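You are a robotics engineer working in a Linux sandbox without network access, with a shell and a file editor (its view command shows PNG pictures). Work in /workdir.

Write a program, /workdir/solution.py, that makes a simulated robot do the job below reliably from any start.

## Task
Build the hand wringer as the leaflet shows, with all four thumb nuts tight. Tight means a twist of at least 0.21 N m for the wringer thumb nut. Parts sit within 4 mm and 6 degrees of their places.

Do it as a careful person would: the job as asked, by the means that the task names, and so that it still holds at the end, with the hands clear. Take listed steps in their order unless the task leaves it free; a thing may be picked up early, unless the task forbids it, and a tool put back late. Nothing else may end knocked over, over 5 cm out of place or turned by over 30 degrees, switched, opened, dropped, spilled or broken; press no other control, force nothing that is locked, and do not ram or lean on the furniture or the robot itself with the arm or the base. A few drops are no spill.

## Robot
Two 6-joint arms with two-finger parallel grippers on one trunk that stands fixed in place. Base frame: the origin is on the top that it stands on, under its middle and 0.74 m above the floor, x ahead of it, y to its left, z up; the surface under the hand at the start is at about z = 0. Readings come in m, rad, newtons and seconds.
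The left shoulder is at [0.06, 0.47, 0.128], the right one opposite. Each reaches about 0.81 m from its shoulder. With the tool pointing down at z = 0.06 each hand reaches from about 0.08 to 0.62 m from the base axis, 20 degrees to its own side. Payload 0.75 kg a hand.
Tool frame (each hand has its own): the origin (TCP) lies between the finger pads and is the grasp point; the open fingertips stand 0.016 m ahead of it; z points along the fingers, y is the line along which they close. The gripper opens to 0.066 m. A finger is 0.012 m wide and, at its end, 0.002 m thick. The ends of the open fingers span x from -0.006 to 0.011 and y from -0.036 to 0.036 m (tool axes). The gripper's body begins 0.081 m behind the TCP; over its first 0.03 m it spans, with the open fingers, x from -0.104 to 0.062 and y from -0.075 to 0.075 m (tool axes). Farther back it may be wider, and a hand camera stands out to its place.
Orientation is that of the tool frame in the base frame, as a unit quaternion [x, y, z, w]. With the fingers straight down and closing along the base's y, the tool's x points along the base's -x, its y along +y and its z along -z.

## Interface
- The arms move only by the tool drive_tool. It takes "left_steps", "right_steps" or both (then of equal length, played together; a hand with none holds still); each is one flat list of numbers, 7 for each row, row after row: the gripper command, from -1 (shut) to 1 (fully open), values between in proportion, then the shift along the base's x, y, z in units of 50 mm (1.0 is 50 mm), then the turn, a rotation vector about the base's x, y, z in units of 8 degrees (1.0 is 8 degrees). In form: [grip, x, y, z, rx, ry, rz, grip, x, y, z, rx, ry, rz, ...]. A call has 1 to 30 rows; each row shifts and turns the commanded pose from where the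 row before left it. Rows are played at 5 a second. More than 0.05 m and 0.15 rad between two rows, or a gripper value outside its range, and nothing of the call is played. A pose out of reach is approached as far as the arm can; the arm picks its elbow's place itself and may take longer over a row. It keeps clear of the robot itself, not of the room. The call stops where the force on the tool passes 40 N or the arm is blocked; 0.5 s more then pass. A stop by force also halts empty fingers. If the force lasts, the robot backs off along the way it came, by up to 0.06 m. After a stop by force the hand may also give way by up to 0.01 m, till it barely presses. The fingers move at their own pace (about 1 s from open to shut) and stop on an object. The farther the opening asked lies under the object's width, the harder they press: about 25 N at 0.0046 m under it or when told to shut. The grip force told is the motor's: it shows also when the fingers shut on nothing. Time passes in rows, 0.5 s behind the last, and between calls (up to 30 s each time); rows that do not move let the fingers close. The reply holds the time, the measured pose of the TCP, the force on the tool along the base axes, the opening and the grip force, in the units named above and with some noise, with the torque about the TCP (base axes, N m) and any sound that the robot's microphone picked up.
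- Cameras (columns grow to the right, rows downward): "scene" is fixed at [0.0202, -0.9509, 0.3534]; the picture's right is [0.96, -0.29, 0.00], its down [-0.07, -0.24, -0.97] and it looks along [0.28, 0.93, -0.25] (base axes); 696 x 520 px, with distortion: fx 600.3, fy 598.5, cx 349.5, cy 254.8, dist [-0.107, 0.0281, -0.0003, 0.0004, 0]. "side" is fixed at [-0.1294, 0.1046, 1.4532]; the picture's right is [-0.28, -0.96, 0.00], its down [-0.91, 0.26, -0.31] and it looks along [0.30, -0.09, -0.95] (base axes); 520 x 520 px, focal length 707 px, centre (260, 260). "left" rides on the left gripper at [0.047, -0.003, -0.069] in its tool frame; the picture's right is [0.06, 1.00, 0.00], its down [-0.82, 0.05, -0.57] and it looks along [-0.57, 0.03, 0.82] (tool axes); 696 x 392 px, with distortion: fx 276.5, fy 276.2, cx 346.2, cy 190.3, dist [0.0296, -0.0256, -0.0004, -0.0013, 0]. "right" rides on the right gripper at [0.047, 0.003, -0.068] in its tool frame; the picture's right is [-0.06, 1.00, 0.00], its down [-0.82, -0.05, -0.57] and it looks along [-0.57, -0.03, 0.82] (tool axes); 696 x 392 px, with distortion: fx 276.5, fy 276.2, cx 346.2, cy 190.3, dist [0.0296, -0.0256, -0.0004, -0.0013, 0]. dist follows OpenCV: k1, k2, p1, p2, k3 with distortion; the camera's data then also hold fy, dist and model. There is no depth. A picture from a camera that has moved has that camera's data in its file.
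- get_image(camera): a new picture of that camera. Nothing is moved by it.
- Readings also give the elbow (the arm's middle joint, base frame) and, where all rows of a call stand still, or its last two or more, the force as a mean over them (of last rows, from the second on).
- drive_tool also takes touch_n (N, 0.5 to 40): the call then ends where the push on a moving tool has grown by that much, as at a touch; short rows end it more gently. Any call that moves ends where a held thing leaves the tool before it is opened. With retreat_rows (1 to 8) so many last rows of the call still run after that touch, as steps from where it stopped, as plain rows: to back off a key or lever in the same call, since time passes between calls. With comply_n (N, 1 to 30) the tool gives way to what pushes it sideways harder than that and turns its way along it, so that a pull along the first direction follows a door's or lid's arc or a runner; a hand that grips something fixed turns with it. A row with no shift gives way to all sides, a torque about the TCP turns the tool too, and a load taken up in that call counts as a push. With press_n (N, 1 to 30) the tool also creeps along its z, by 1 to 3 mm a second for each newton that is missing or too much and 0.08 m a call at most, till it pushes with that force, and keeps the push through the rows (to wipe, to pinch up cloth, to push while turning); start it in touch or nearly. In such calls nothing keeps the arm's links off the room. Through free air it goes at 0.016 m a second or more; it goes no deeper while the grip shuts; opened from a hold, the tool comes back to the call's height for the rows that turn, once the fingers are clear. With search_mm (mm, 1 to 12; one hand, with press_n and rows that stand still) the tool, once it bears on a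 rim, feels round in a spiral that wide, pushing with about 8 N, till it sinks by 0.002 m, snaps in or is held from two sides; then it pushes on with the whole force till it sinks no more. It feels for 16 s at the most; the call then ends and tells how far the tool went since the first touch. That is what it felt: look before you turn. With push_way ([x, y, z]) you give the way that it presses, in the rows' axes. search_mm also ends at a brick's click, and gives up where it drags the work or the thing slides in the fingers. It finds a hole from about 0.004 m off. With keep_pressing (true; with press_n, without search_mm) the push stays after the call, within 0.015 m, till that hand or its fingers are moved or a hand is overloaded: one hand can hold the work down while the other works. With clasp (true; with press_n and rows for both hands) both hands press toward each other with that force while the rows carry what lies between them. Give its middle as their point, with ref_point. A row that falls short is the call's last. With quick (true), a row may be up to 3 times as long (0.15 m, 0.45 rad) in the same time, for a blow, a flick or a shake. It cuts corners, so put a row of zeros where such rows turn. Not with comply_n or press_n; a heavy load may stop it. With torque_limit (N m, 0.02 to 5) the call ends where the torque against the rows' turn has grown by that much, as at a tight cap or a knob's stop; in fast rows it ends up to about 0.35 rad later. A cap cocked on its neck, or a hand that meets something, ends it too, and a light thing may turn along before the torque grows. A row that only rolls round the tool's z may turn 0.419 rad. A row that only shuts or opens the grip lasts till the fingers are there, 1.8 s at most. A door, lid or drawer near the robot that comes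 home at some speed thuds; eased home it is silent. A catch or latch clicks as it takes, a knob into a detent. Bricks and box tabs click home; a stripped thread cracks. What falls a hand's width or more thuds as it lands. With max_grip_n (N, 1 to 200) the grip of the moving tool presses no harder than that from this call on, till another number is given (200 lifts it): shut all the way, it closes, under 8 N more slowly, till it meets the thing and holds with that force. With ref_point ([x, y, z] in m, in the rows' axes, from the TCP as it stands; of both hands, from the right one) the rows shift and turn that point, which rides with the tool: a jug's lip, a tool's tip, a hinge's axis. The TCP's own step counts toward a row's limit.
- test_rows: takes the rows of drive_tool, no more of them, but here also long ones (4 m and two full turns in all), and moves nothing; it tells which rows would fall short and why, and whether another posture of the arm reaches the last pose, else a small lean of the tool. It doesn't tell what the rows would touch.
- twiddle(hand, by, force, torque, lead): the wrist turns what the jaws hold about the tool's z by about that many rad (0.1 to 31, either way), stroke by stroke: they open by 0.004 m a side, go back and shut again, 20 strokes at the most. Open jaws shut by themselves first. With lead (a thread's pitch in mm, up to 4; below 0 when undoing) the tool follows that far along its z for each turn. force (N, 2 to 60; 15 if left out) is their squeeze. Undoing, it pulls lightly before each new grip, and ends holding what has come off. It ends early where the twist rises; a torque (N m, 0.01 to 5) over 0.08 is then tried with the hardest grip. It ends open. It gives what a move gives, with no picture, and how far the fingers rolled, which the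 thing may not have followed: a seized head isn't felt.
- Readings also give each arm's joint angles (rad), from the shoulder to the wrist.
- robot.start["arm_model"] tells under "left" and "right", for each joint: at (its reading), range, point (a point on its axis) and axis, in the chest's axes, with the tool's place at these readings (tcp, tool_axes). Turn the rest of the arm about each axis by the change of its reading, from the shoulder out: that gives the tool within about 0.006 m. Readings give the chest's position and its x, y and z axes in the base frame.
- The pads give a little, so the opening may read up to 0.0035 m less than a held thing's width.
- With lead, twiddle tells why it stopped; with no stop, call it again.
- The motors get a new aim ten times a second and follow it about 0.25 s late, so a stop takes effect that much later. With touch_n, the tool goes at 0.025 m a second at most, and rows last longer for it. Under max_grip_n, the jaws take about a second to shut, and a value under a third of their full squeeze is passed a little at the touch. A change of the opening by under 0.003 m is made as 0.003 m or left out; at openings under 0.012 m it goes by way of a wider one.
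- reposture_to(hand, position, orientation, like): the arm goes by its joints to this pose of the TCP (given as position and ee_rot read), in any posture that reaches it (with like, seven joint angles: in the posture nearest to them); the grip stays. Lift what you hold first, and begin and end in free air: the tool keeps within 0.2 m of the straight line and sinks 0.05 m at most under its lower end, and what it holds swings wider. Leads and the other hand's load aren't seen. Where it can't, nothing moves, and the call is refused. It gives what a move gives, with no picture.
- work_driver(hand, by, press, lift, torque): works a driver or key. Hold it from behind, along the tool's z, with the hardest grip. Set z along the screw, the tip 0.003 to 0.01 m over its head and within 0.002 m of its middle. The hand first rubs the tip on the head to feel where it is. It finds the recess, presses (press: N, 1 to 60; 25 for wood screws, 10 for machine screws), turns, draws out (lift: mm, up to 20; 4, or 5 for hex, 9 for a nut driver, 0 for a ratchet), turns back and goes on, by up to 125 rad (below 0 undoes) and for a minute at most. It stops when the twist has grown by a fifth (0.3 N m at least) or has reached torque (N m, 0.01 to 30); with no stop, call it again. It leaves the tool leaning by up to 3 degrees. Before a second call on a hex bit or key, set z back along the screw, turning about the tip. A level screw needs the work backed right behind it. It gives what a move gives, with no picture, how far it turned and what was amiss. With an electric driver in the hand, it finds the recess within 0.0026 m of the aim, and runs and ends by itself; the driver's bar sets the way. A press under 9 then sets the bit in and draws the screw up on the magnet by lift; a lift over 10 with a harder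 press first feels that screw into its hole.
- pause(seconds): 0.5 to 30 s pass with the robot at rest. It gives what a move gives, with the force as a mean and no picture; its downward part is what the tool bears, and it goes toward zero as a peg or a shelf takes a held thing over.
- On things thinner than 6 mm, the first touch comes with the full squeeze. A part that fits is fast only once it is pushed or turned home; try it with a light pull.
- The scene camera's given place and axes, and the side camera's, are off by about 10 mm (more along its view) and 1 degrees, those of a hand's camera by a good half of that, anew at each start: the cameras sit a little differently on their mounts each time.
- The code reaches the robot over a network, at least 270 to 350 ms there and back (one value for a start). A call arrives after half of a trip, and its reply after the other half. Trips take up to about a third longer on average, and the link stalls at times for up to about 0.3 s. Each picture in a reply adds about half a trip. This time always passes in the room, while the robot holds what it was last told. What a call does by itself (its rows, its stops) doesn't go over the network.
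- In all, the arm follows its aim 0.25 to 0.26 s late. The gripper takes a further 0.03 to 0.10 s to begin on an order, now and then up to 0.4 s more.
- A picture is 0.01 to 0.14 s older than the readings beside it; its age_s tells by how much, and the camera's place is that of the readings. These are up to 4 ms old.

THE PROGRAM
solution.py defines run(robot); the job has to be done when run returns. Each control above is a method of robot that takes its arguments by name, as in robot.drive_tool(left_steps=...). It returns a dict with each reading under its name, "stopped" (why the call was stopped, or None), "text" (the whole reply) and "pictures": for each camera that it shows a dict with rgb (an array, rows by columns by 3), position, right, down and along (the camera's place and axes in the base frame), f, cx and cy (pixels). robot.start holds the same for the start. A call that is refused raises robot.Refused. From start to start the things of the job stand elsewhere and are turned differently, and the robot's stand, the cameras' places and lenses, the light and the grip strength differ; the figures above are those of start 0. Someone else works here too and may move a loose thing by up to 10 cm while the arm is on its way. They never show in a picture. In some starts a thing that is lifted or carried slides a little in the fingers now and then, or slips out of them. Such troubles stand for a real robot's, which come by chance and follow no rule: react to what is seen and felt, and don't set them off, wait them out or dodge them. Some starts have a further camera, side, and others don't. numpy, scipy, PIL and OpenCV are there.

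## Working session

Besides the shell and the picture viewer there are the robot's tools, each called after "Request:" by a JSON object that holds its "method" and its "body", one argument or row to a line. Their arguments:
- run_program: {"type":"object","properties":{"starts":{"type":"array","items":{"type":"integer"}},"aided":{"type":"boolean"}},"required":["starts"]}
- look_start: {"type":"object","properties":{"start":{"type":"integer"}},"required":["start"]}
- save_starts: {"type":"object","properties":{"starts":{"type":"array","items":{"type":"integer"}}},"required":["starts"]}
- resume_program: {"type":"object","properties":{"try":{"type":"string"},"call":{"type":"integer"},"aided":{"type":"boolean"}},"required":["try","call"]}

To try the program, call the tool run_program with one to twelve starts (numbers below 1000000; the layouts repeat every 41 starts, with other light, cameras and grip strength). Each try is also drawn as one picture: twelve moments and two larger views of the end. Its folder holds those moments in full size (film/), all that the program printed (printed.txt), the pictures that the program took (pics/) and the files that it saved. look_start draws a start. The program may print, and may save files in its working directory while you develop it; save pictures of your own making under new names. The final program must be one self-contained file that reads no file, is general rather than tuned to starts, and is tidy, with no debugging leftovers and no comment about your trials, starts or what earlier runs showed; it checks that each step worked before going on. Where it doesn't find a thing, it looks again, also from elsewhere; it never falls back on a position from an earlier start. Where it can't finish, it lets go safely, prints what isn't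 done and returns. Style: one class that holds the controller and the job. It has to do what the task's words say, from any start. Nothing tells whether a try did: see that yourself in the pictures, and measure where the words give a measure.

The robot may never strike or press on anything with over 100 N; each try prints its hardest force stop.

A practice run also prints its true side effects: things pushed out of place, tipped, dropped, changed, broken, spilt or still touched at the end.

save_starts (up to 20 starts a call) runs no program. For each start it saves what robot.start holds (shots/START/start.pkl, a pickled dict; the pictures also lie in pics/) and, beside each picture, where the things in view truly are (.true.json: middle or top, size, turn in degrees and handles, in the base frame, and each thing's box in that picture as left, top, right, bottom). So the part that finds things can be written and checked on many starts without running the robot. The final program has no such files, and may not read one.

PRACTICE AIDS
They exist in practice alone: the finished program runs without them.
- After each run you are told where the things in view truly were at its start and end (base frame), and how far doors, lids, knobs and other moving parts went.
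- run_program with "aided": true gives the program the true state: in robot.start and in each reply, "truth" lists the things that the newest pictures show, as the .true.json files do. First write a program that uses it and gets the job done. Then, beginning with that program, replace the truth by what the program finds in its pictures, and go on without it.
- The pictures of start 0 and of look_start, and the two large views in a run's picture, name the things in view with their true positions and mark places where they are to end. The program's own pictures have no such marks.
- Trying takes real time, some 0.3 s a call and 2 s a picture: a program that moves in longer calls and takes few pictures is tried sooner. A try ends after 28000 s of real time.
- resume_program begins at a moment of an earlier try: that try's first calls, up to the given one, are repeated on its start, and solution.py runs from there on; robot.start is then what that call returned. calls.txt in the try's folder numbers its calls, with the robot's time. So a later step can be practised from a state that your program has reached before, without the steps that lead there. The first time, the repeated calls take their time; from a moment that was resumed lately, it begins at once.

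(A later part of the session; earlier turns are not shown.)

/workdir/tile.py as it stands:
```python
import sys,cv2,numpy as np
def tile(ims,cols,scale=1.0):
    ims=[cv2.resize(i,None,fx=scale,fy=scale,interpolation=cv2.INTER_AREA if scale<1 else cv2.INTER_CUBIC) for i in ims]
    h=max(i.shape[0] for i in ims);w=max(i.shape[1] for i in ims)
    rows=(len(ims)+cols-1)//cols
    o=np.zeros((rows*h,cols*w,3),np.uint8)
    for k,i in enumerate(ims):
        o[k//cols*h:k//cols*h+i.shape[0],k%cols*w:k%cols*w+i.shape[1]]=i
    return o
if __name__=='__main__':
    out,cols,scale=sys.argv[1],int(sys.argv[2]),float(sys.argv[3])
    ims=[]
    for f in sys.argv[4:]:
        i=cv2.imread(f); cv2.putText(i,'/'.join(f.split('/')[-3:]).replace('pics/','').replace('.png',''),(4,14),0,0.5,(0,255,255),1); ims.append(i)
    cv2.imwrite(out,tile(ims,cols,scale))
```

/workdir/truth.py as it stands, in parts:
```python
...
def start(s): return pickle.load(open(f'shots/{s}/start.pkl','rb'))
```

View /workdir/v/a.png

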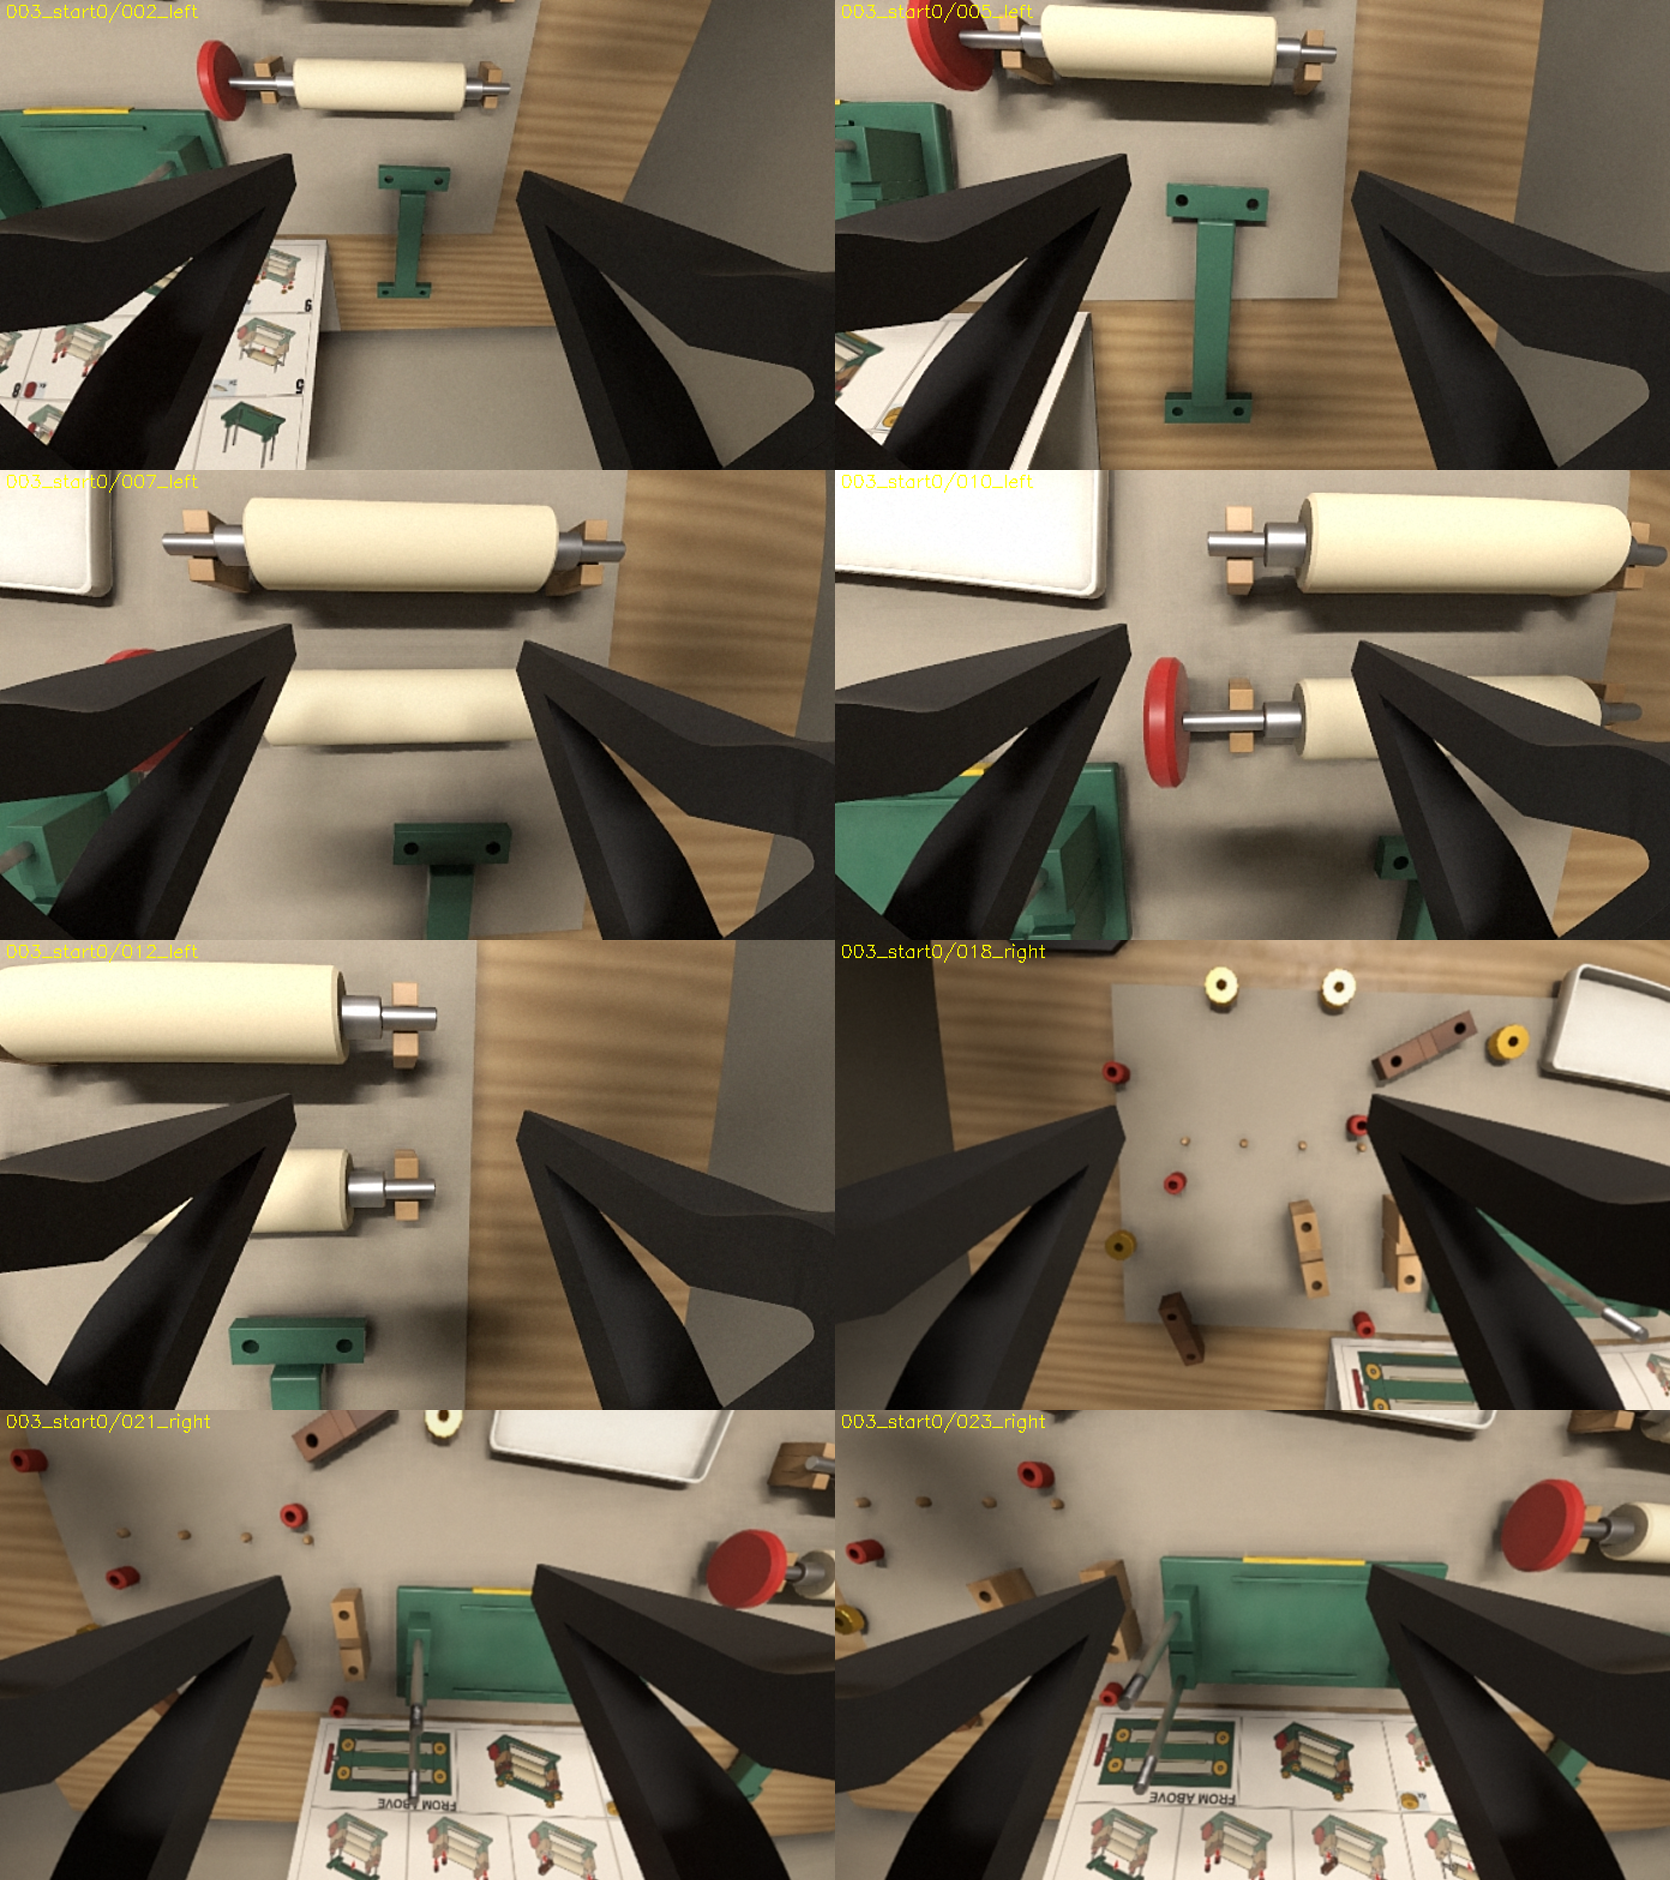

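```bash
cd /workdir; R=runs/003_start0/pics; python3 tile.py v/a.png 2 1.2 $R/{028,033,035,041,044,048,050,054}_right.png
```

```text
(no output)
```

View /workdir/v/a.png

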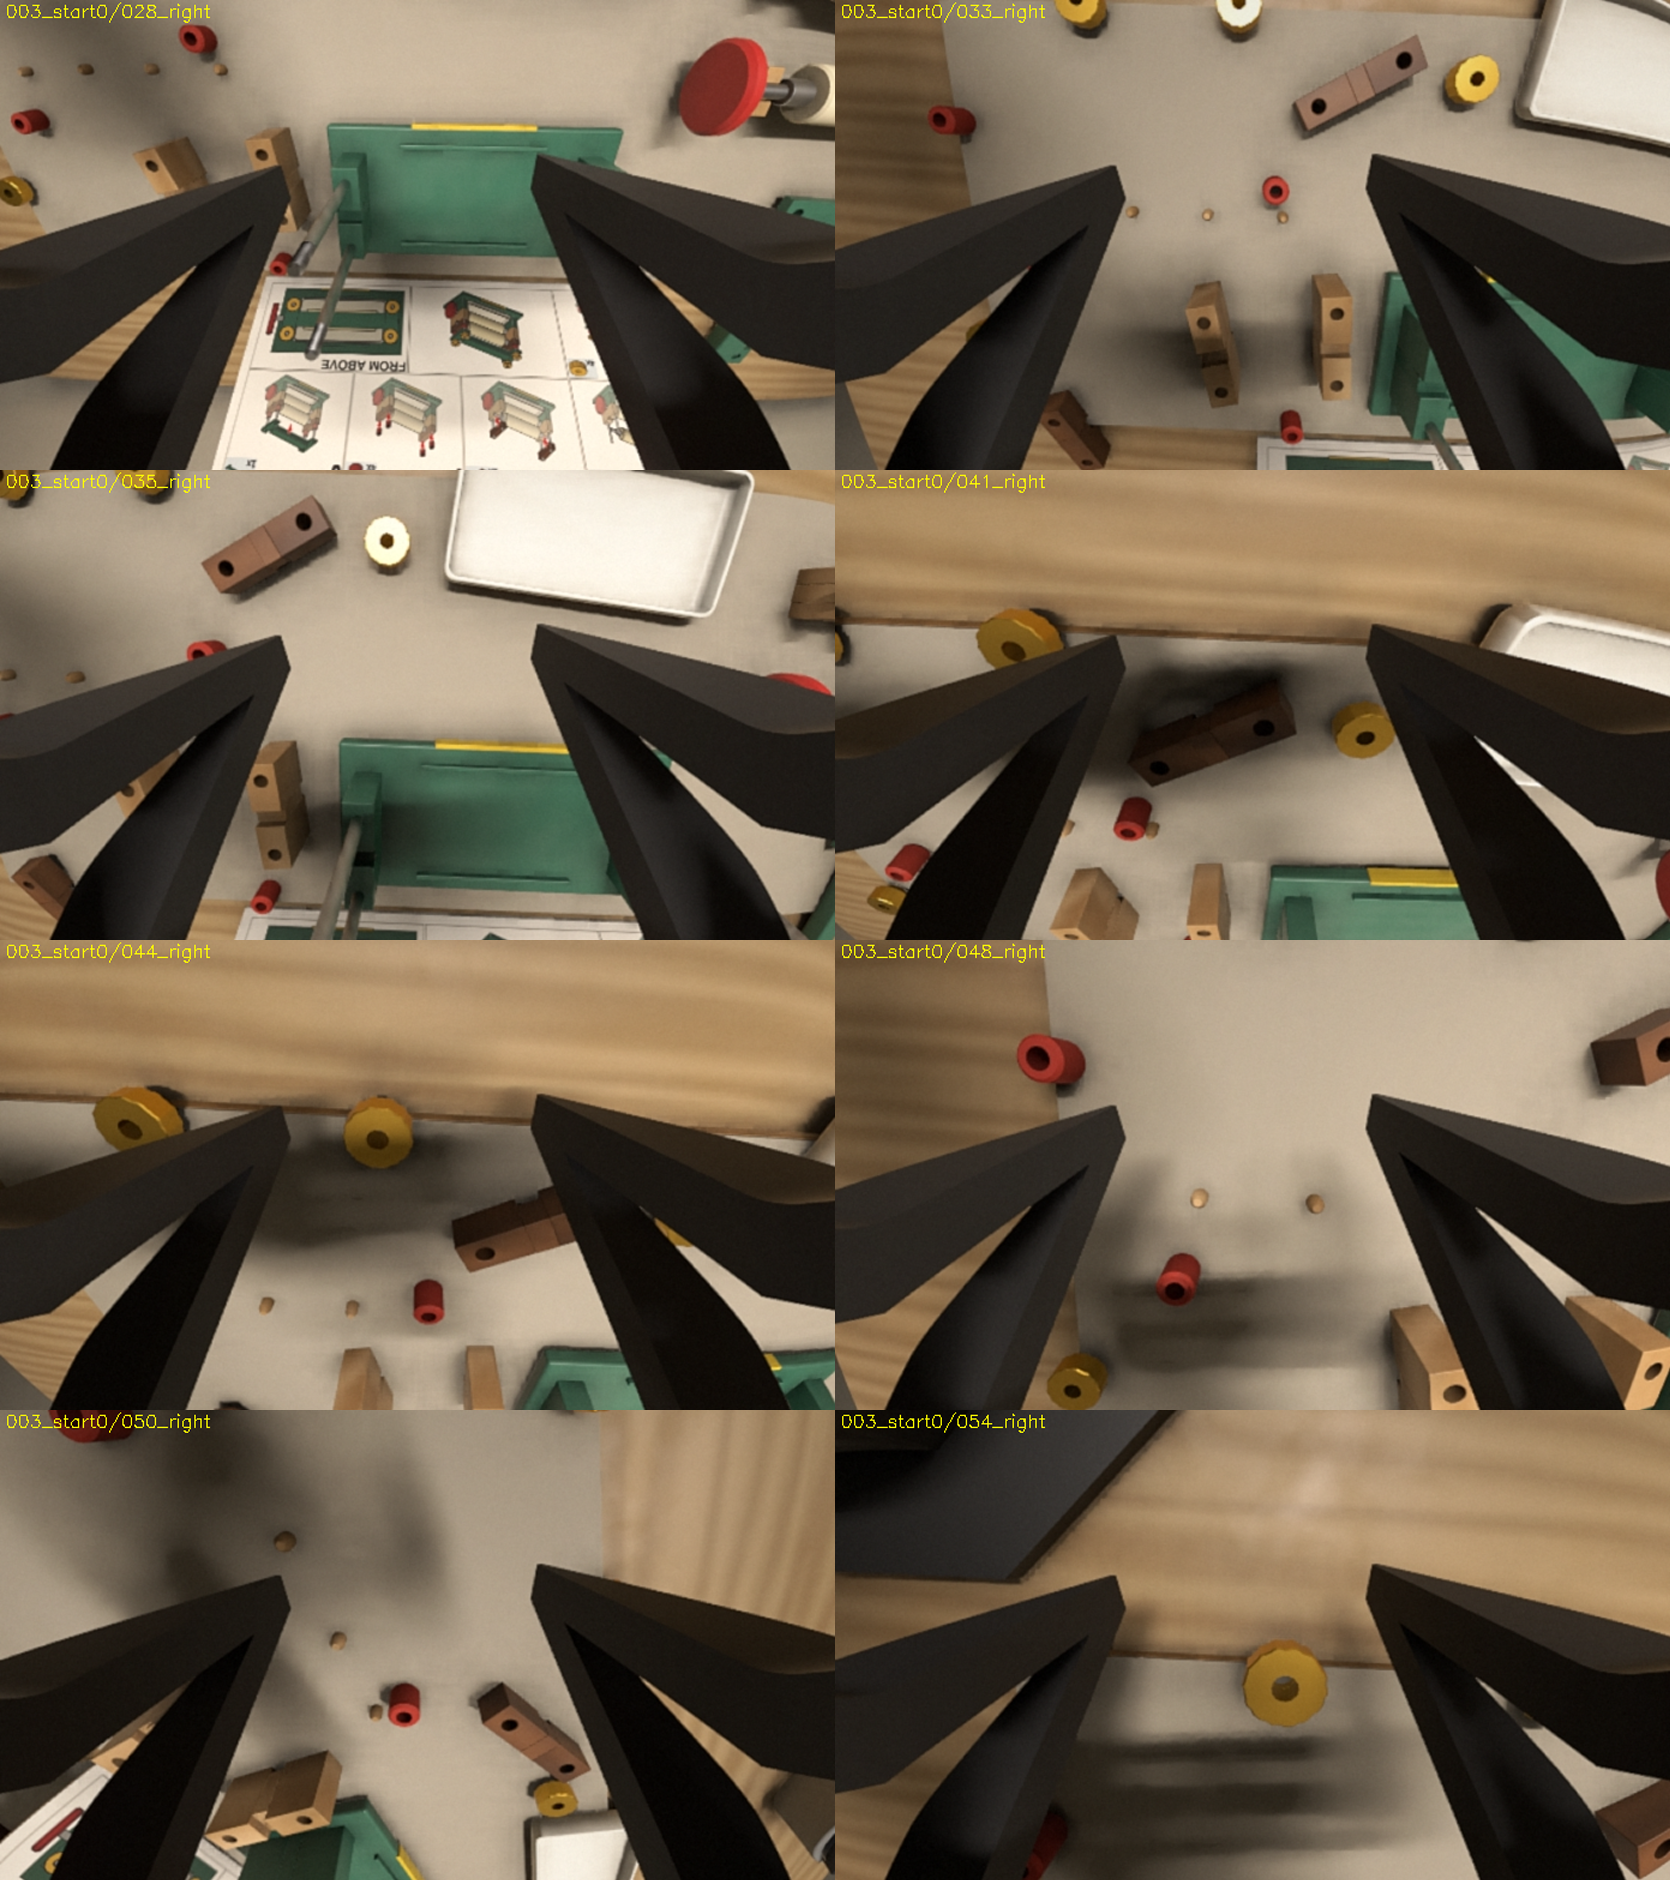

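```bash
cd /workdir; cat > kin.py <<'E'
import numpy as np
from scipy.spatial.transform import Rotation as Rot
def rv(w): return Rot.from_rotvec(w).as_matrix()
def vr(R): return Rot.from_matrix(R).as_rotvec()
DOWN=np.diag([-1.,1.,-1.])
def ori(yaw=0,pitch=0,roll=0):
    return Rot.from_euler('ZYX',[yaw,pitch,roll],degrees=True).as_matrix()@DOWN
IDX=[0,1,3,4,5,6]
class Arm:
    def __init__(s,start,h):
        m=start['arm_model'][h]; c=np.array([0,0,0.128])
        s.at=np.array(m['at'])[IDX]; s.rng=np.array(m['range'])[IDX]
        s.pt=np.array(m['point'])[IDX]+c; a=np.array(m['axis'])[IDX]; s.ax=a/np.linalg.norm(a,axis=1)[:,None]
        s.tcp=np.array(m['tcp'])+c; U,_,V=np.linalg.svd(np.array(m['tool_axes']).T); s.R0=U@V
    def fk(s,q,full=False):
        R=np.eye(3);t=np.zeros(3);P=[];A=[]
        for i in range(6):
            P.append(R@s.pt[i]+t);A.append(R@s.ax[i])
            Ri=rv(s.ax[i]*(q[i]-s.at[i])); t=t+R@(s.pt[i]-Ri@s.pt[i]); R=R@Ri
        p=R@s.tcp+t
        if full: return p,R@s.R0,np.array(P),np.array(A)
        return p,R@s.R0
    def ik(s,p,R,q):
        q=np.array(q,float)
        for it in range(60):
            pp,RR,P,A=s.fk(q,True)
            e=np.r_[p-pp,0.2*vr(R@RR.T)]
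            if np.linalg.norm(e)<1e-5: break
            J=np.r_[np.cross(A,pp-P).T,0.2*A.T]
            dq=J.T@np.linalg.solve(J@J.T+1e-5*np.eye(6),e)
            dq*=min(1,0.3/np.abs(dq).max())
            q=np.clip(q+dq,s.rng[:,0],s.rng[:,1])
        return q,np.linalg.norm(e)
E
python3 - <<'E'
import sys;sys.path.insert(0,'/workdir')
from kin import *;from truth import *
import pickle
np.set_printoptions(precision=3,suppress=True,linewidth=200)
st=start(0);L=pickle.load(open('runs/003_start0/log.pkl','rb'))
A={h:Arm(st,h) for h in('left','right')}
for e in L:
    if e[0]=='move':
        h=e[1];r=e[4];q=np.array(r[h+'_joint angles'])[IDX];p,R=A[h].fk(q)
        print(h,q,(p-r[h+'_position'])*1e3,np.degrees(vr(R@Rot.from_quat(r[h+'_ee_rot']).as_matrix().T)))
E
```

```text
left [ 0.602 -0.195  1.59   0.014  1.744  0.607] [-0.255 -0.332 -0.272] [-0.051  0.053 -0.037]
left [0.295 0.368 1.208 0.154 1.984 0.333] [-0.021  0.033  0.257] [-0.087 -0.009 -0.058]
left [0.511 0.11  1.787 0.225 1.63  0.485] [ 0.381 -0.231  0.27 ] [-0.07  -0.129  0.095]
left [0.719 0.293 1.592 0.291 1.592 0.679] [-0.076 -0.076 -0.137] [ 0.062 -0.071 -0.007]
left [0.255 0.007 1.977 0.127 1.583 0.234] [ 0.005 -0.151 -0.273] [ 0.076  0.016 -0.041]
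left [ 0.044 -0.204  1.611  0.026  1.761  0.045] [-0.043 -0.236 -0.218] [-0.026  0.04  -0.045]
right [0.485 0.021 1.543 0.209 1.963 0.525] [-0.15  -0.136  0.147] [-0.071 -0.149  0.107]
right [0.93  0.387 0.986 0.145 1.885 0.965] [ 0.022 -0.146 -0.249] [-0.038  0.039 -0.051]
right [0.949 0.843 0.239 0.166 2.168 1.037] [ 0.465 -0.169  0.178] [ 0.049 -0.056 -0.046]
right [0.955 0.846 0.225 0.112 2.157 1.023] [-0.387  0.569  0.277] [ 0.137 -0.08  -0.054]
right [0.955 0.846 0.223 0.11  2.157 1.021] [-0.145  0.381  0.436] [ 0.073 -0.111  0.011]
right [0.689 0.12  1.424 0.073 1.707 0.696] [ 0.335 -0.288 -0.257] [0.003 0.099 0.011]
right [0.688 0.117 1.648 0.234 1.67  0.681] [-0.029 -0.347 -0.089] [-0.076 -0.015 -0.04 ]
right [0.934 0.538 1.035 0.302 1.799 0.97 ] [-0.018 -0.051 -0.137] [-0.001 -0.091 -0.009]
right [0.74  0.49  1.25  0.496 1.95  0.806] [ 0.298 -0.166  0.206] [-0.097 -0.139 -0.013]
right [1.145 0.026 1.749 0.18  1.47  1.117] [-0.006 -0.156 -0.099] [-0.085 -0.013  0.113]
right [1.236 0.075 2.007 0.028 1.07  1.225] [-0.256  0.089  0.282] [0.016 0.096 0.04 ]
right [ 1.152 -0.131  2.265  0.026  1.031  1.14 ] [0.148 0.609 0.339] [ 0.098 -0.06   0.094]
right [ 0.942 -0.169  1.929  0.295  1.618  0.923] [ 0.171 -0.483 -0.086] [-0.061 -0.03  -0.041]
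right [0.403 0.026 2.082 0.148 1.381 0.347] [-0.254 -0.407 -0.031] [ 0.002 -0.071 -0.016]
right [ 0.703 -0.152  2.211 -0.003  1.122 -0.51 ] [-0.144  0.23   0.194] [ 0.141 -0.015  0.057]
right [ 0.621 -0.328  2.416  0.213  1.372  0.538] [ 0.154 -0.112 -0.078] [-0.033 -0.123 -0.091]
right [ 0.614 -0.218  2.512  0.229  1.166  0.492] [-0.022  0.1    0.157] [ 0.025  0.041 -0.064]
right [ 1.011 -0.272  2.539  0.347  1.115  0.82 ] [-0.019 -0.19  -0.19 ] [-0.054 -0.083  0.046]
right [ 1.143 -0.075  2.375  0.387  1.049  0.915] [ 0.022 -0.155 -0.052] [-0.09  -0.045 -0.002]
right [1.182 0.195 1.848 0.585 1.408 1.   ] [0.037 0.337 0.544] [ 0.044 -0.015 -0.015]
right [ 0.145 -0.585  2.096  0.066  2.019  0.159] [-0.175 -0.147  0.168] [0.05  0.018 0.112]
```

```bash
cd /workdir; cat > dev.py <<'E'
import numpy as np, pickle, os, time, sys
from kin import *
class C:
    def __init__(s,robot):
        s.r=robot; s.last=robot.start; s.log=[('start',robot.start)]
        s.A={h:Arm(robot.start,h) for h in('left','right')}
        s.cmd={h:s.pose(h) for h in('left','right')}; s.g={'left':1,'right':1}; s.verbose=True
    def pose(s,h): return np.array(s.last[h+'_position']),Rot.from_quat(s.last[h+'_ee_rot']).as_matrix()
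    def q(s,h): return np.array(s.last[h+'_joint angles'])[IDX]
    def go(s,h,p,R,hold=2,step=0.035,**k):
        p=np.array(p,float);p0,R0=s.cmd[h]
        q,e=s.A[h].ik(p,R,s.q(h))
        if e>1e-3 or q[2]<0.3: print('unreachable',h,p,e,q); return False
        d=p-p0;w=vr(R@R0.T)
        n=int(max(1,np.ceil(np.linalg.norm(d)/step),np.ceil(np.linalg.norm(w)/0.13)))
        rows=[[s.g[h],*(d/n/0.05),*(np.degrees(w)/n/8)]]*n+[[s.g[h],0,0,0,0,0,0]]*hold
        while rows:
            s.last=s.r.drive_tool(**{h+'_steps':[float(x) for r in rows[:30] for x in r]},**k); rows=rows[30:]
        s.cmd[h]=(p,R); pm,Rm=s.pose(h)
        if s.verbose: print(h,'t',s.last['t'],'err',np.round((pm-p)*1e3,1),np.round(np.degrees(vr(Rm@R.T)),1),'F',s.last[h+'_force'],s.last['stopped'])
        s.log.append(('move',h,p,R,{k:v for k,v in s.last.items() if k!='pictures'}))
        return True
    def grip(s,h,g,n=3,**k):
        s.g[h]=g; s.last=s.r.drive_tool(**{h+'_steps':[g,0,0,0,0,0,0]*n},**k)
        s.log.append(('move',h,*s.cmd[h],{k:v for k,v in s.last.items() if k!='pictures'}))
    def pic(s,c):
        r=s.r.get_image(camera=c); s.log.append(('pic',c,r,{k:v for k,v in s.last.items() if k!='pictures'})); return r
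    def view(s,h,p,R):
        if s.go(h,p,R): s.pic(h)
    def save(s): pickle.dump(s.log,open('log.pkl','wb'))
E
cat > solution.py <<'E'
import sys; sys.path.insert(0,'/workdir')
from dev import *
def run(robot):
    c=C(robot); c.verbose=False
    for h,sg in(('left',1),('right',-1)):
        c.go(h,[.3,.3*sg,.28],ori(0))
    for h,sg in(('left',1),('right',-1)):
        def V(x,y,z,yaw,pitch,roll=0): c.view(h,[x,y*sg,z],ori(-yaw*sg,pitch,-roll*sg))
        V(.36,.2,.25,50,0)
        V(.38,.14,.23,50,10)
        V(.40,.12,.22,90,0)
        V(.42,.16,.21,90,-10)
        V(.42,.10,.21,90,-10)
        V(.42,.04,.22,70,-25)
        V(.42,.10,.21,0,0)
        V(.37,.10,.21,0,0)
        V(.34,.04,.21,0,0,15)
        V(.34,-.0,.21,0,10,20)
        V(.46,.04,.24,20,-30,15)
        V(.46,-.02,.24,20,-35,25)
        V(.32,.08,.22,30,-10)
        V(.31,.07,.15,30,-10)
        V(.31,.0,.12,-10,-10,15)
        V(.32,.09,.10,0,-10)
        V(.31,.09,.24,0,0)
        V(.40,.16,.24,-60,0)
        V(.42,.10,.22,-90,10)
        V(.42,.10,.22,-90,25)
        V(.40,.16,.24,0,0)
        V(.30,.05,.2,0,20,15)
        for g in (0.5,0,-0.5,-1,1):
            c.grip(h,g); c.pic(h)
        V(.3,.35,.28,0,0)
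    h='right'
    c.go(h,[.4,-.1,.21],ori(0))
    for ax in range(3):
        out=[]
        for d in [1,1,1,1,1,1,1,1,-1,-1,-1,-1,-1,-1,-1,-1,-1,-1,-1,-1,1,1,1,1]:
            p=c.cmd[h][0].copy();p[ax]+=d*1e-3;c.go(h,p,ori(0),hold=1)
            print(ax,d,np.round((c.pose(h)[0]-[.4,-.1,.21])*1e3,1),np.round(np.degrees(vr(c.pose(h)[1]@ori(0).T)),1),c.q(h),c.last[h+'_force'])
    for i in range(4):
        c.last=robot.pause(seconds=2);print('pause',np.round((c.pose(h)[0]-[.4,-.1,.21])*1e3,1),c.last[h+'_force'])
    c.save()
E
```

```text
(no output)
```

Request:
{"method": "run_program", "body": {
  "starts": [8],
  "aided": true
}}

```text
start 8: the program ran to its end; ended at 269 s after 191 calls; force stops 0; side effects: none; picture: runs/004_start8/film.png
truly, at the start (base frame, m): drip pan middle [0.227, 0.001, 0.018], turned 40.0 degrees; drive roller middle [0.327, 0.277, 0.05], turned -90.0 degrees; pressure roller middle [0.247, 0.29, 0.05], turned -90.0 degrees; tall bearing block middle [0.423, -0.231, 0.029], turned -14.0 degrees; short bearing block middle [0.334, -0.38, 0.019], turned 162.0 degrees; tall bearing block middle [0.509, -0.292, 0.029], turned 90.0 degrees; short bearing block middle [0.438, -0.365, 0.019], turned -90.0 degrees; wringer yoke middle [0.48, 0.349, 0.019], turned -73.0 degrees; rubber buffer middle [0.511, -0.386, 0.019], turned -167.0 degrees; rubber buffer middle [0.297, -0.214, 0.019], turned -70.0 degrees; rubber buffer middle [0.289, -0.143, 0.019], turned 131.0 degrees; rubber buffer middle [0.383, -0.319, 0.019], turned -21.0 degrees; wringer thumb nut middle [0.489, -0.243, 0.017], turned 103.0 degrees; wringer thumb nut middle [0.462, -0.405, 0.017], turned 163.0 degrees; wringer thumb nut middle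 [0.351, -0.209, 0.017], turned -94.0 degrees; wringer thumb nut middle [0.227, -0.374, 0.017], turned 83.0 degrees
truly, at the end (base frame, m): drip pan middle [0.227, 0.001, 0.018], turned 40.0 degrees; drive roller middle [0.327, 0.277, 0.05], turned -90.0 degrees; pressure roller middle [0.247, 0.29, 0.05], turned -90.0 degrees; tall bearing block middle [0.423, -0.231, 0.029], turned -14.0 degrees; short bearing block middle [0.334, -0.38, 0.019], turned 162.0 degrees; tall bearing block middle [0.509, -0.292, 0.029], turned 90.0 degrees; short bearing block middle [0.438, -0.365, 0.019], turned -90.0 degrees; wringer yoke middle [0.48, 0.349, 0.019], turned -73.0 degrees; rubber buffer middle [0.511, -0.386, 0.019], turned -167.0 degrees; rubber buffer middle [0.297, -0.214, 0.019], turned -70.0 degrees; rubber buffer middle [0.289, -0.143, 0.019], turned 131.0 degrees; rubber buffer middle [0.383, -0.319, 0.019], turned -21.0 degrees; wringer thumb nut middle [0.489, -0.243, 0.017], turned 103.0 degrees; wringer thumb nut middle [0.462, -0.405, 0.017], turned 163.0 degrees; wringer thumb nut middle [0.351, -0.209, 0.017], turned -94.0 degrees; wringer thumb nut middle [0.227, -0.374, 0.017], turned 83.0 degrees
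5, -5.4, -4.7]
2 1 [ 0.7 -1.1 -8. ] [-0.9  0.3 -0.2] [ 0.827  0.56   0.838 -0.005  1.761  0.829] [-6.5, -7.6, -5.4]
2 1 [ 0.8 -1.2 -5.9] [-0.9  0.3 -0.2] [ 0.827  0.56   0.831 -0.005  1.766  0.829] [-7.4, -8.5, -5.4]
2 1 [ 0.7 -1.2 -5.7] [-0.9  0.3 -0.2] [ 0.827  0.56   0.829 -0.005  1.766  0.829] [-4.1, -5.4, -3.7]
2 1 [ 0.2 -1.3 -4.1] [-0.9  0.5 -0.2] [ 0.827  0.56   0.824 -0.005  1.773  0.829] [-7.0, -7.6, -5.2]
2 1 [ 0.4 -1.5 -2.1] [-0.8  0.3 -0.2] [ 0.827  0.562  0.819 -0.005  1.777  0.829] [-8.0, -9.4, -6.3]
2 1 [ 0.3 -1.5 -0.8] [-0.8  0.3 -0.2] [ 0.827  0.562  0.813 -0.005  1.782  0.829] [-7.7, -10.4, -5.0]
2 1 [ 0.5 -1.1  2.3] [-0.6  0.1 -0.2] [ 0.827  0.562  0.801 -0.005  1.787  0.829] [-10.7, -11.2, -5.6]
2 -1 [ 0.9 -0.5  2.7] [-0.3 -0.1 -0.2] [ 0.827  0.562  0.801 -0.005  1.784  0.829] [-2.5, -2.9, -0.9]
2 -1 [ 1.1 -0.2  2.6] [-0.3 -0.1 -0.2] [ 0.827  0.562  0.801 -0.005  1.782  0.829] [-0.9, -1.1, 1.6]
2 -1 [1.6 0.3 0.6] [-0.2 -0.2 -0.2] [ 0.827  0.562  0.806 -0.005  1.777  0.829] [4.8, 4.1, 4.0]
2 -1 [ 1.4  0.1 -1. ] [-0.5 -0.1 -0.2] [ 0.827  0.562  0.812 -0.005  1.773  0.829] [5.9, 4.8, 4.5]
2 -1 [ 1.6  0.5 -3.5] [-0.5  0.  -0.2] [ 0.827  0.562  0.82  -0.005  1.765  0.829] [6.1, 6.1, 4.9]
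2 -1 [ 1.6  0.5 -3.7] [-0.5  0.  -0.2] [ 0.827  0.562  0.82  -0.005  1.765  0.829] [1.5, 1.6, 2.1]
2 -1 [ 2.1  0.8 -4.2] [-0.5 -0.1 -0.2] [ 0.827  0.562  0.822 -0.005  1.761  0.829] [4.9, 5.6, 4.7]
2 -1 [ 1.9  0.5 -6.9] [-0.6  0.  -0.2] [ 0.827  0.562  0.831 -0.005  1.756  0.829] [4.4, 5.6, 2.6]
2 -1 [ 1.7  0.6 -8. ] [-0.6  0.  -0.2] [ 0.827  0.562  0.836 -0.005  1.751  0.829] [5.7, 7.1, 3.9]
2 -1 [ 1.8  0.7 -8.4] [-0.6  0.  -0.2] [ 0.827  0.562  0.838 -0.005  1.751  0.829] [5.5, 6.1, 4.2]
2 -1 [  1.9   0.8 -10.2] [-0.6  0.1 -0.2] [ 0.827  0.562  0.843 -0.005  1.745  0.829] [6.1, 5.9, 4.6]
2 -1 [  2.    1.  -11.1] [-0.6  0.1 -0.1] [ 0.829  0.562  0.846 -0.005  1.742  0.829] [6.4, 6.1, 5.2]
2 1 [  1.9   1.  -11.3] [-0.6  0.1 -0.1] [ 0.829  0.562  0.846 -0.005  1.742  0.829] [6.9, 6.6, 3.2]
2 1 [  1.7   0.8 -11.3] [-0.7  0.1 -0.1] [ 0.829  0.562  0.848 -0.005  1.744  0.829] [2.2, 2.2, 1.2]
2 1 [  1.3   0.4 -10.9] [-0.8  0.2 -0.2] [ 0.829  0.562  0.848 -0.005  1.747  0.829] [0.0, 0.7, -1.8]
2 1 [  0.8  -0.4 -10.8] [-1.   0.3 -0.2] [ 0.829  0.562  0.846 -0.005  1.751  0.829] [-3.5, -3.8, -3.4]
pause [  0.9  -0.3 -10.3] [-2.7, -2.5, -2.6]
pause [ 0.9 -0.1 -9.9] [-1.6, -1.9, -2.7]
pause [ 1.  -0.1 -9.6] [-0.7, -1.0, -1.2]
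pause [ 1.1  0.  -9.4] [-1.4, -1.3, -1.3]
```

```bash
cd /workdir; R=runs/004_start8; head -52 $R/printed.txt; python3 tile.py v/a.png 3 0.8 $(ls $R/pics/*_left.png | sed -n 2,22p)
```

```text
0 1 [ 0.9 -1.4 -6.1] [-0.5  0.1  0. ] [ 0.826  0.553  0.845 -0.003  1.752  0.826] [-8.6, -10.1, -5.6]
0 1 [ 1.4 -0.7 -6.2] [-0.5  0.1  0. ] [ 0.826  0.559  0.838 -0.003  1.756  0.826] [-8.6, -8.6, -4.0]
0 1 [ 1.9 -0.2 -6.1] [-0.5  0.1  0. ] [ 0.826  0.562  0.831 -0.003  1.759  0.826] [-10.2, -10.5, -5.5]
0 1 [ 2.  -0.1 -5.9] [-0.5  0.1  0. ] [ 0.826  0.562  0.829 -0.003  1.759  0.826] [-8.7, -9.3, -5.5]
0 1 [ 3.2 -0.2 -5.7] [-0.5  0.1 -0.1] [ 0.824  0.565  0.822 -0.003  1.763  0.826] [-10.2, -10.3, -5.2]
0 1 [ 3.8 -0.6 -5.3] [-0.5  0.1 -0.1] [ 0.824  0.569  0.815 -0.003  1.766  0.824] [-9.8, -10.2, -6.3]
0 1 [ 4.8  0.5 -6.3] [-0.5  0.1 -0.1] [ 0.824  0.574  0.808 -0.003  1.768  0.824] [-10.7, -10.3, -6.5]
0 1 [ 5.9  0.3 -5.6] [-0.5  0.1 -0.1] [ 0.82   0.579  0.798 -0.003  1.773  0.822] [-9.8, -10.2, -5.3]
0 -1 [ 6.1  0.3 -5.6] [-0.5  0.1 -0.1] [ 0.82   0.579  0.798 -0.003  1.773  0.822] [-4.4, -4.9, -1.6]
0 -1 [ 6.2  0.4 -5.6] [-0.5  0.1 -0.1] [ 0.82   0.579  0.798 -0.003  1.773  0.822] [0.1, 0.5, 0.7]
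0 -1 [ 6.4  0.7 -5.6] [-0.3  0.  -0.1] [ 0.82   0.579  0.798 -0.003  1.77   0.822] [4.7, 6.3, 3.3]
0 -1 [ 6.5  0.6 -6.3] [-0.3  0.  -0.1] [ 0.82   0.579  0.799 -0.005  1.768  0.822] [6.1, 7.5, 4.0]
0 -1 [ 6.2  0.5 -8.9] [-0.6  0.2 -0.1] [ 0.82   0.579  0.808 -0.005  1.765  0.822] [5.3, 6.7, 3.2]
0 -1 [  5.8   0.2 -10.5] [-0.8  0.3 -0.2] [ 0.822  0.579  0.815 -0.005  1.763  0.822] [9.5, 8.7, 4.3]
0 -1 [  5.7  -0.1 -11.5] [-0.9  0.3 -0.2] [ 0.822  0.579  0.82  -0.005  1.761  0.824] [10.9, 9.4, 4.2]
0 -1 [  4.    0.  -13.7] [-1.   0.6 -0.2] [ 0.824  0.576  0.831 -0.005  1.754  0.826] [11.5, 12.0, 5.6]
0 -1 [  2.6   0.  -13.6] [-1.1  0.6 -0.2] [ 0.826  0.571  0.84  -0.005  1.752  0.827] [11.0, 11.7, 5.2]
0 -1 [  2.5   0.  -13.5] [-1.1  0.6 -0.2] [ 0.826  0.571  0.84  -0.005  1.752  0.827] [11.6, 11.5, 5.2]
0 -1 [  1.3   0.9 -14.5] [-1.1  0.6 -0.2] [ 0.829  0.569  0.846 -0.005  1.747  0.831] [11.4, 11.1, 4.0]
0 -1 [  0.4   0.6 -14.4] [-1.1  0.6 -0.2] [ 0.831  0.565  0.852 -0.005  1.745  0.833] [11.6, 12.3, 5.5]
0 1 [  0.    0.5 -14.3] [-1.1  0.6 -0.2] [ 0.831  0.564  0.853 -0.005  1.745  0.833] [7.9, 9.2, 2.9]
0 1 [ -0.1   0.7 -14. ] [-1.1  0.6 -0.2] [ 0.831  0.564  0.853 -0.005  1.745  0.833] [3.4, 3.5, 0.0]
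0 1 [ -0.4   0.3 -13.7] [-1.3  0.7 -0.2] [ 0.831  0.564  0.853 -0.005  1.749  0.833] [-0.9, -0.7, -3.6]
0 1 [ -0.4   0.4 -12.2] [-1.1  0.6 -0.2] [ 0.831  0.564  0.848 -0.005  1.752  0.833] [-6.0, -4.8, -5.0]
1 1 [ -0.1   0.4 -10.5] [-1.   0.6 -0.2] [ 0.831  0.564  0.843 -0.005  1.754  0.833] [-6.1, -6.3, -5.3]
1 1 [ 0.4  0.8 -8. ] [-0.8  0.3 -0.2] [ 0.831  0.564  0.834 -0.005  1.758  0.833] [-7.5, -7.5, -5.5]
1 1 [ 0.4  1.1 -7.3] [-0.7  0.2 -0.2] [ 0.831  0.564  0.831 -0.005  1.759  0.833] [-8.9, -10.3, -5.9]
1 1 [ 1.   1.9 -6. ] [-0.6  0.1 -0.2] [ 0.831  0.567  0.82  -0.005  1.763  0.833] [-8.8, -9.9, -5.4]
1 1 [ 1.2  2.1 -5.8] [-0.6  0.1 -0.2] [ 0.831  0.569  0.817 -0.005  1.765  0.833] [-10.7, -11.4, -6.2]
1 1 [ 0.6  3.2 -6.3] [-0.6  0.1 -0.2] [ 0.833  0.571  0.815 -0.005  1.766  0.834] [-9.7, -11.5, -4.8]
1 1 [ 1.   4.7 -5.8] [-0.6  0.1 -0.2] [ 0.834  0.578  0.803 -0.005  1.772  0.836] [-10.0, -11.0, -6.1]
1 1 [ 1.5  5.4 -5.7] [-0.6  0.1 -0.2] [ 0.834  0.585  0.791 -0.005  1.777  0.836] [-10.0, -11.1, -5.3]
1 -1 [ 1.9  6.3 -5.6] [-0.5 -0.1 -0.2] [ 0.836  0.585  0.791 -0.005  1.772  0.836] [3.2, 4.5, 4.2]
1 -1 [ 1.9  6.3 -5.8] [-0.5 -0.1 -0.2] [ 0.836  0.585  0.791 -0.005  1.772  0.838] [2.5, 1.5, 2.1]
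1 -1 [ 1.7  6.1 -7.7] [-0.6  0.1 -0.2] [ 0.836  0.585  0.796 -0.005  1.77   0.838] [6.1, 6.3, 5.1]
1 -1 [ 1.6  6.  -7.8] [-0.6  0.1 -0.2] [ 0.836  0.585  0.798 -0.005  1.77   0.838] [4.7, 5.2, 2.4]
1 -1 [  1.2   5.5 -10.6] [-0.8  0.3 -0.2] [ 0.836  0.583  0.808 -0.005  1.765  0.836] [8.5, 8.5, 4.9]
1 -1 [  0.8   5.  -13.4] [-1.   0.5 -0.2] [ 0.836  0.583  0.817 -0.005  1.761  0.836] [9.4, 11.5, 4.1]
1 -1 [  1.    4.6 -14.3] [-1.   0.5 -0.2] [ 0.834  0.583  0.82  -0.005  1.758  0.836] [10.5, 12.0, 4.1]
1 -1 [  1.2   3.4 -14.1] [-1.   0.5 -0.2] [ 0.833  0.578  0.827 -0.005  1.756  0.834] [11.3, 12.0, 4.1]
1 -1 [  1.    2.8 -13.8] [-1.   0.5 -0.2] [ 0.833  0.574  0.834 -0.005  1.754  0.833] [9.3, 11.6, 3.6]
1 -1 [  1.4   1.3 -13.8] [-1.   0.5 -0.2] [ 0.829  0.571  0.841 -0.005  1.751  0.831] [9.2, 12.7, 3.9]
1 -1 [  1.1   0.3 -13.7] [-1.   0.5 -0.2] [ 0.829  0.567  0.846 -0.005  1.749  0.829] [10.0, 11.5, 4.2]
1 -1 [  0.7  -0.6 -13.6] [-1.   0.5 -0.1] [ 0.827  0.564  0.853 -0.005  1.747  0.829] [10.8, 12.3, 3.8]
1 1 [  0.9  -0.9 -13.4] [-1.   0.5 -0.2] [ 0.827  0.562  0.853 -0.005  1.747  0.829] [9.8, 10.5, 2.9]
1 1 [  0.9  -1.  -13.3] [-1.   0.5 -0.2] [ 0.827  0.562  0.855 -0.005  1.745  0.829] [6.8, 7.9, 2.6]
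1 1 [  0.9  -1.  -13.1] [-1.   0.5 -0.2] [ 0.827  0.562  0.855 -0.005  1.745  0.829] [0.8, 1.6, -1.7]
1 1 [  0.6  -1.3 -12.7] [-1.1  0.6 -0.2] [ 0.827  0.56   0.853 -0.005  1.749  0.829] [-4.3, -5.0, -4.6]
2 1 [  0.6  -1.1 -10.9] [-1.   0.5 -0.2] [ 0.827  0.56   0.848 -0.005  1.752  0.829] [-4.5, -5.4, -4.7]
2 1 [ 0.7 -1.1 -8. ] [-0.9  0.3 -0.2] [ 0.827  0.56   0.838 -0.005  1.761  0.829] [-6.5, -7.6, -5.4]
2 1 [ 0.8 -1.2 -5.9] [-0.9  0.3 -0.2] [ 0.827  0.56   0.831 -0.005  1.766  0.829] [-7.4, -8.5, -5.4]
2 1 [ 0.7 -1.2 -5.7] [-0.9  0.3 -0.2] [ 0.827  0.56   0.829 -0.005  1.766  0.829] [-4.1, -5.4, -3.7]
```

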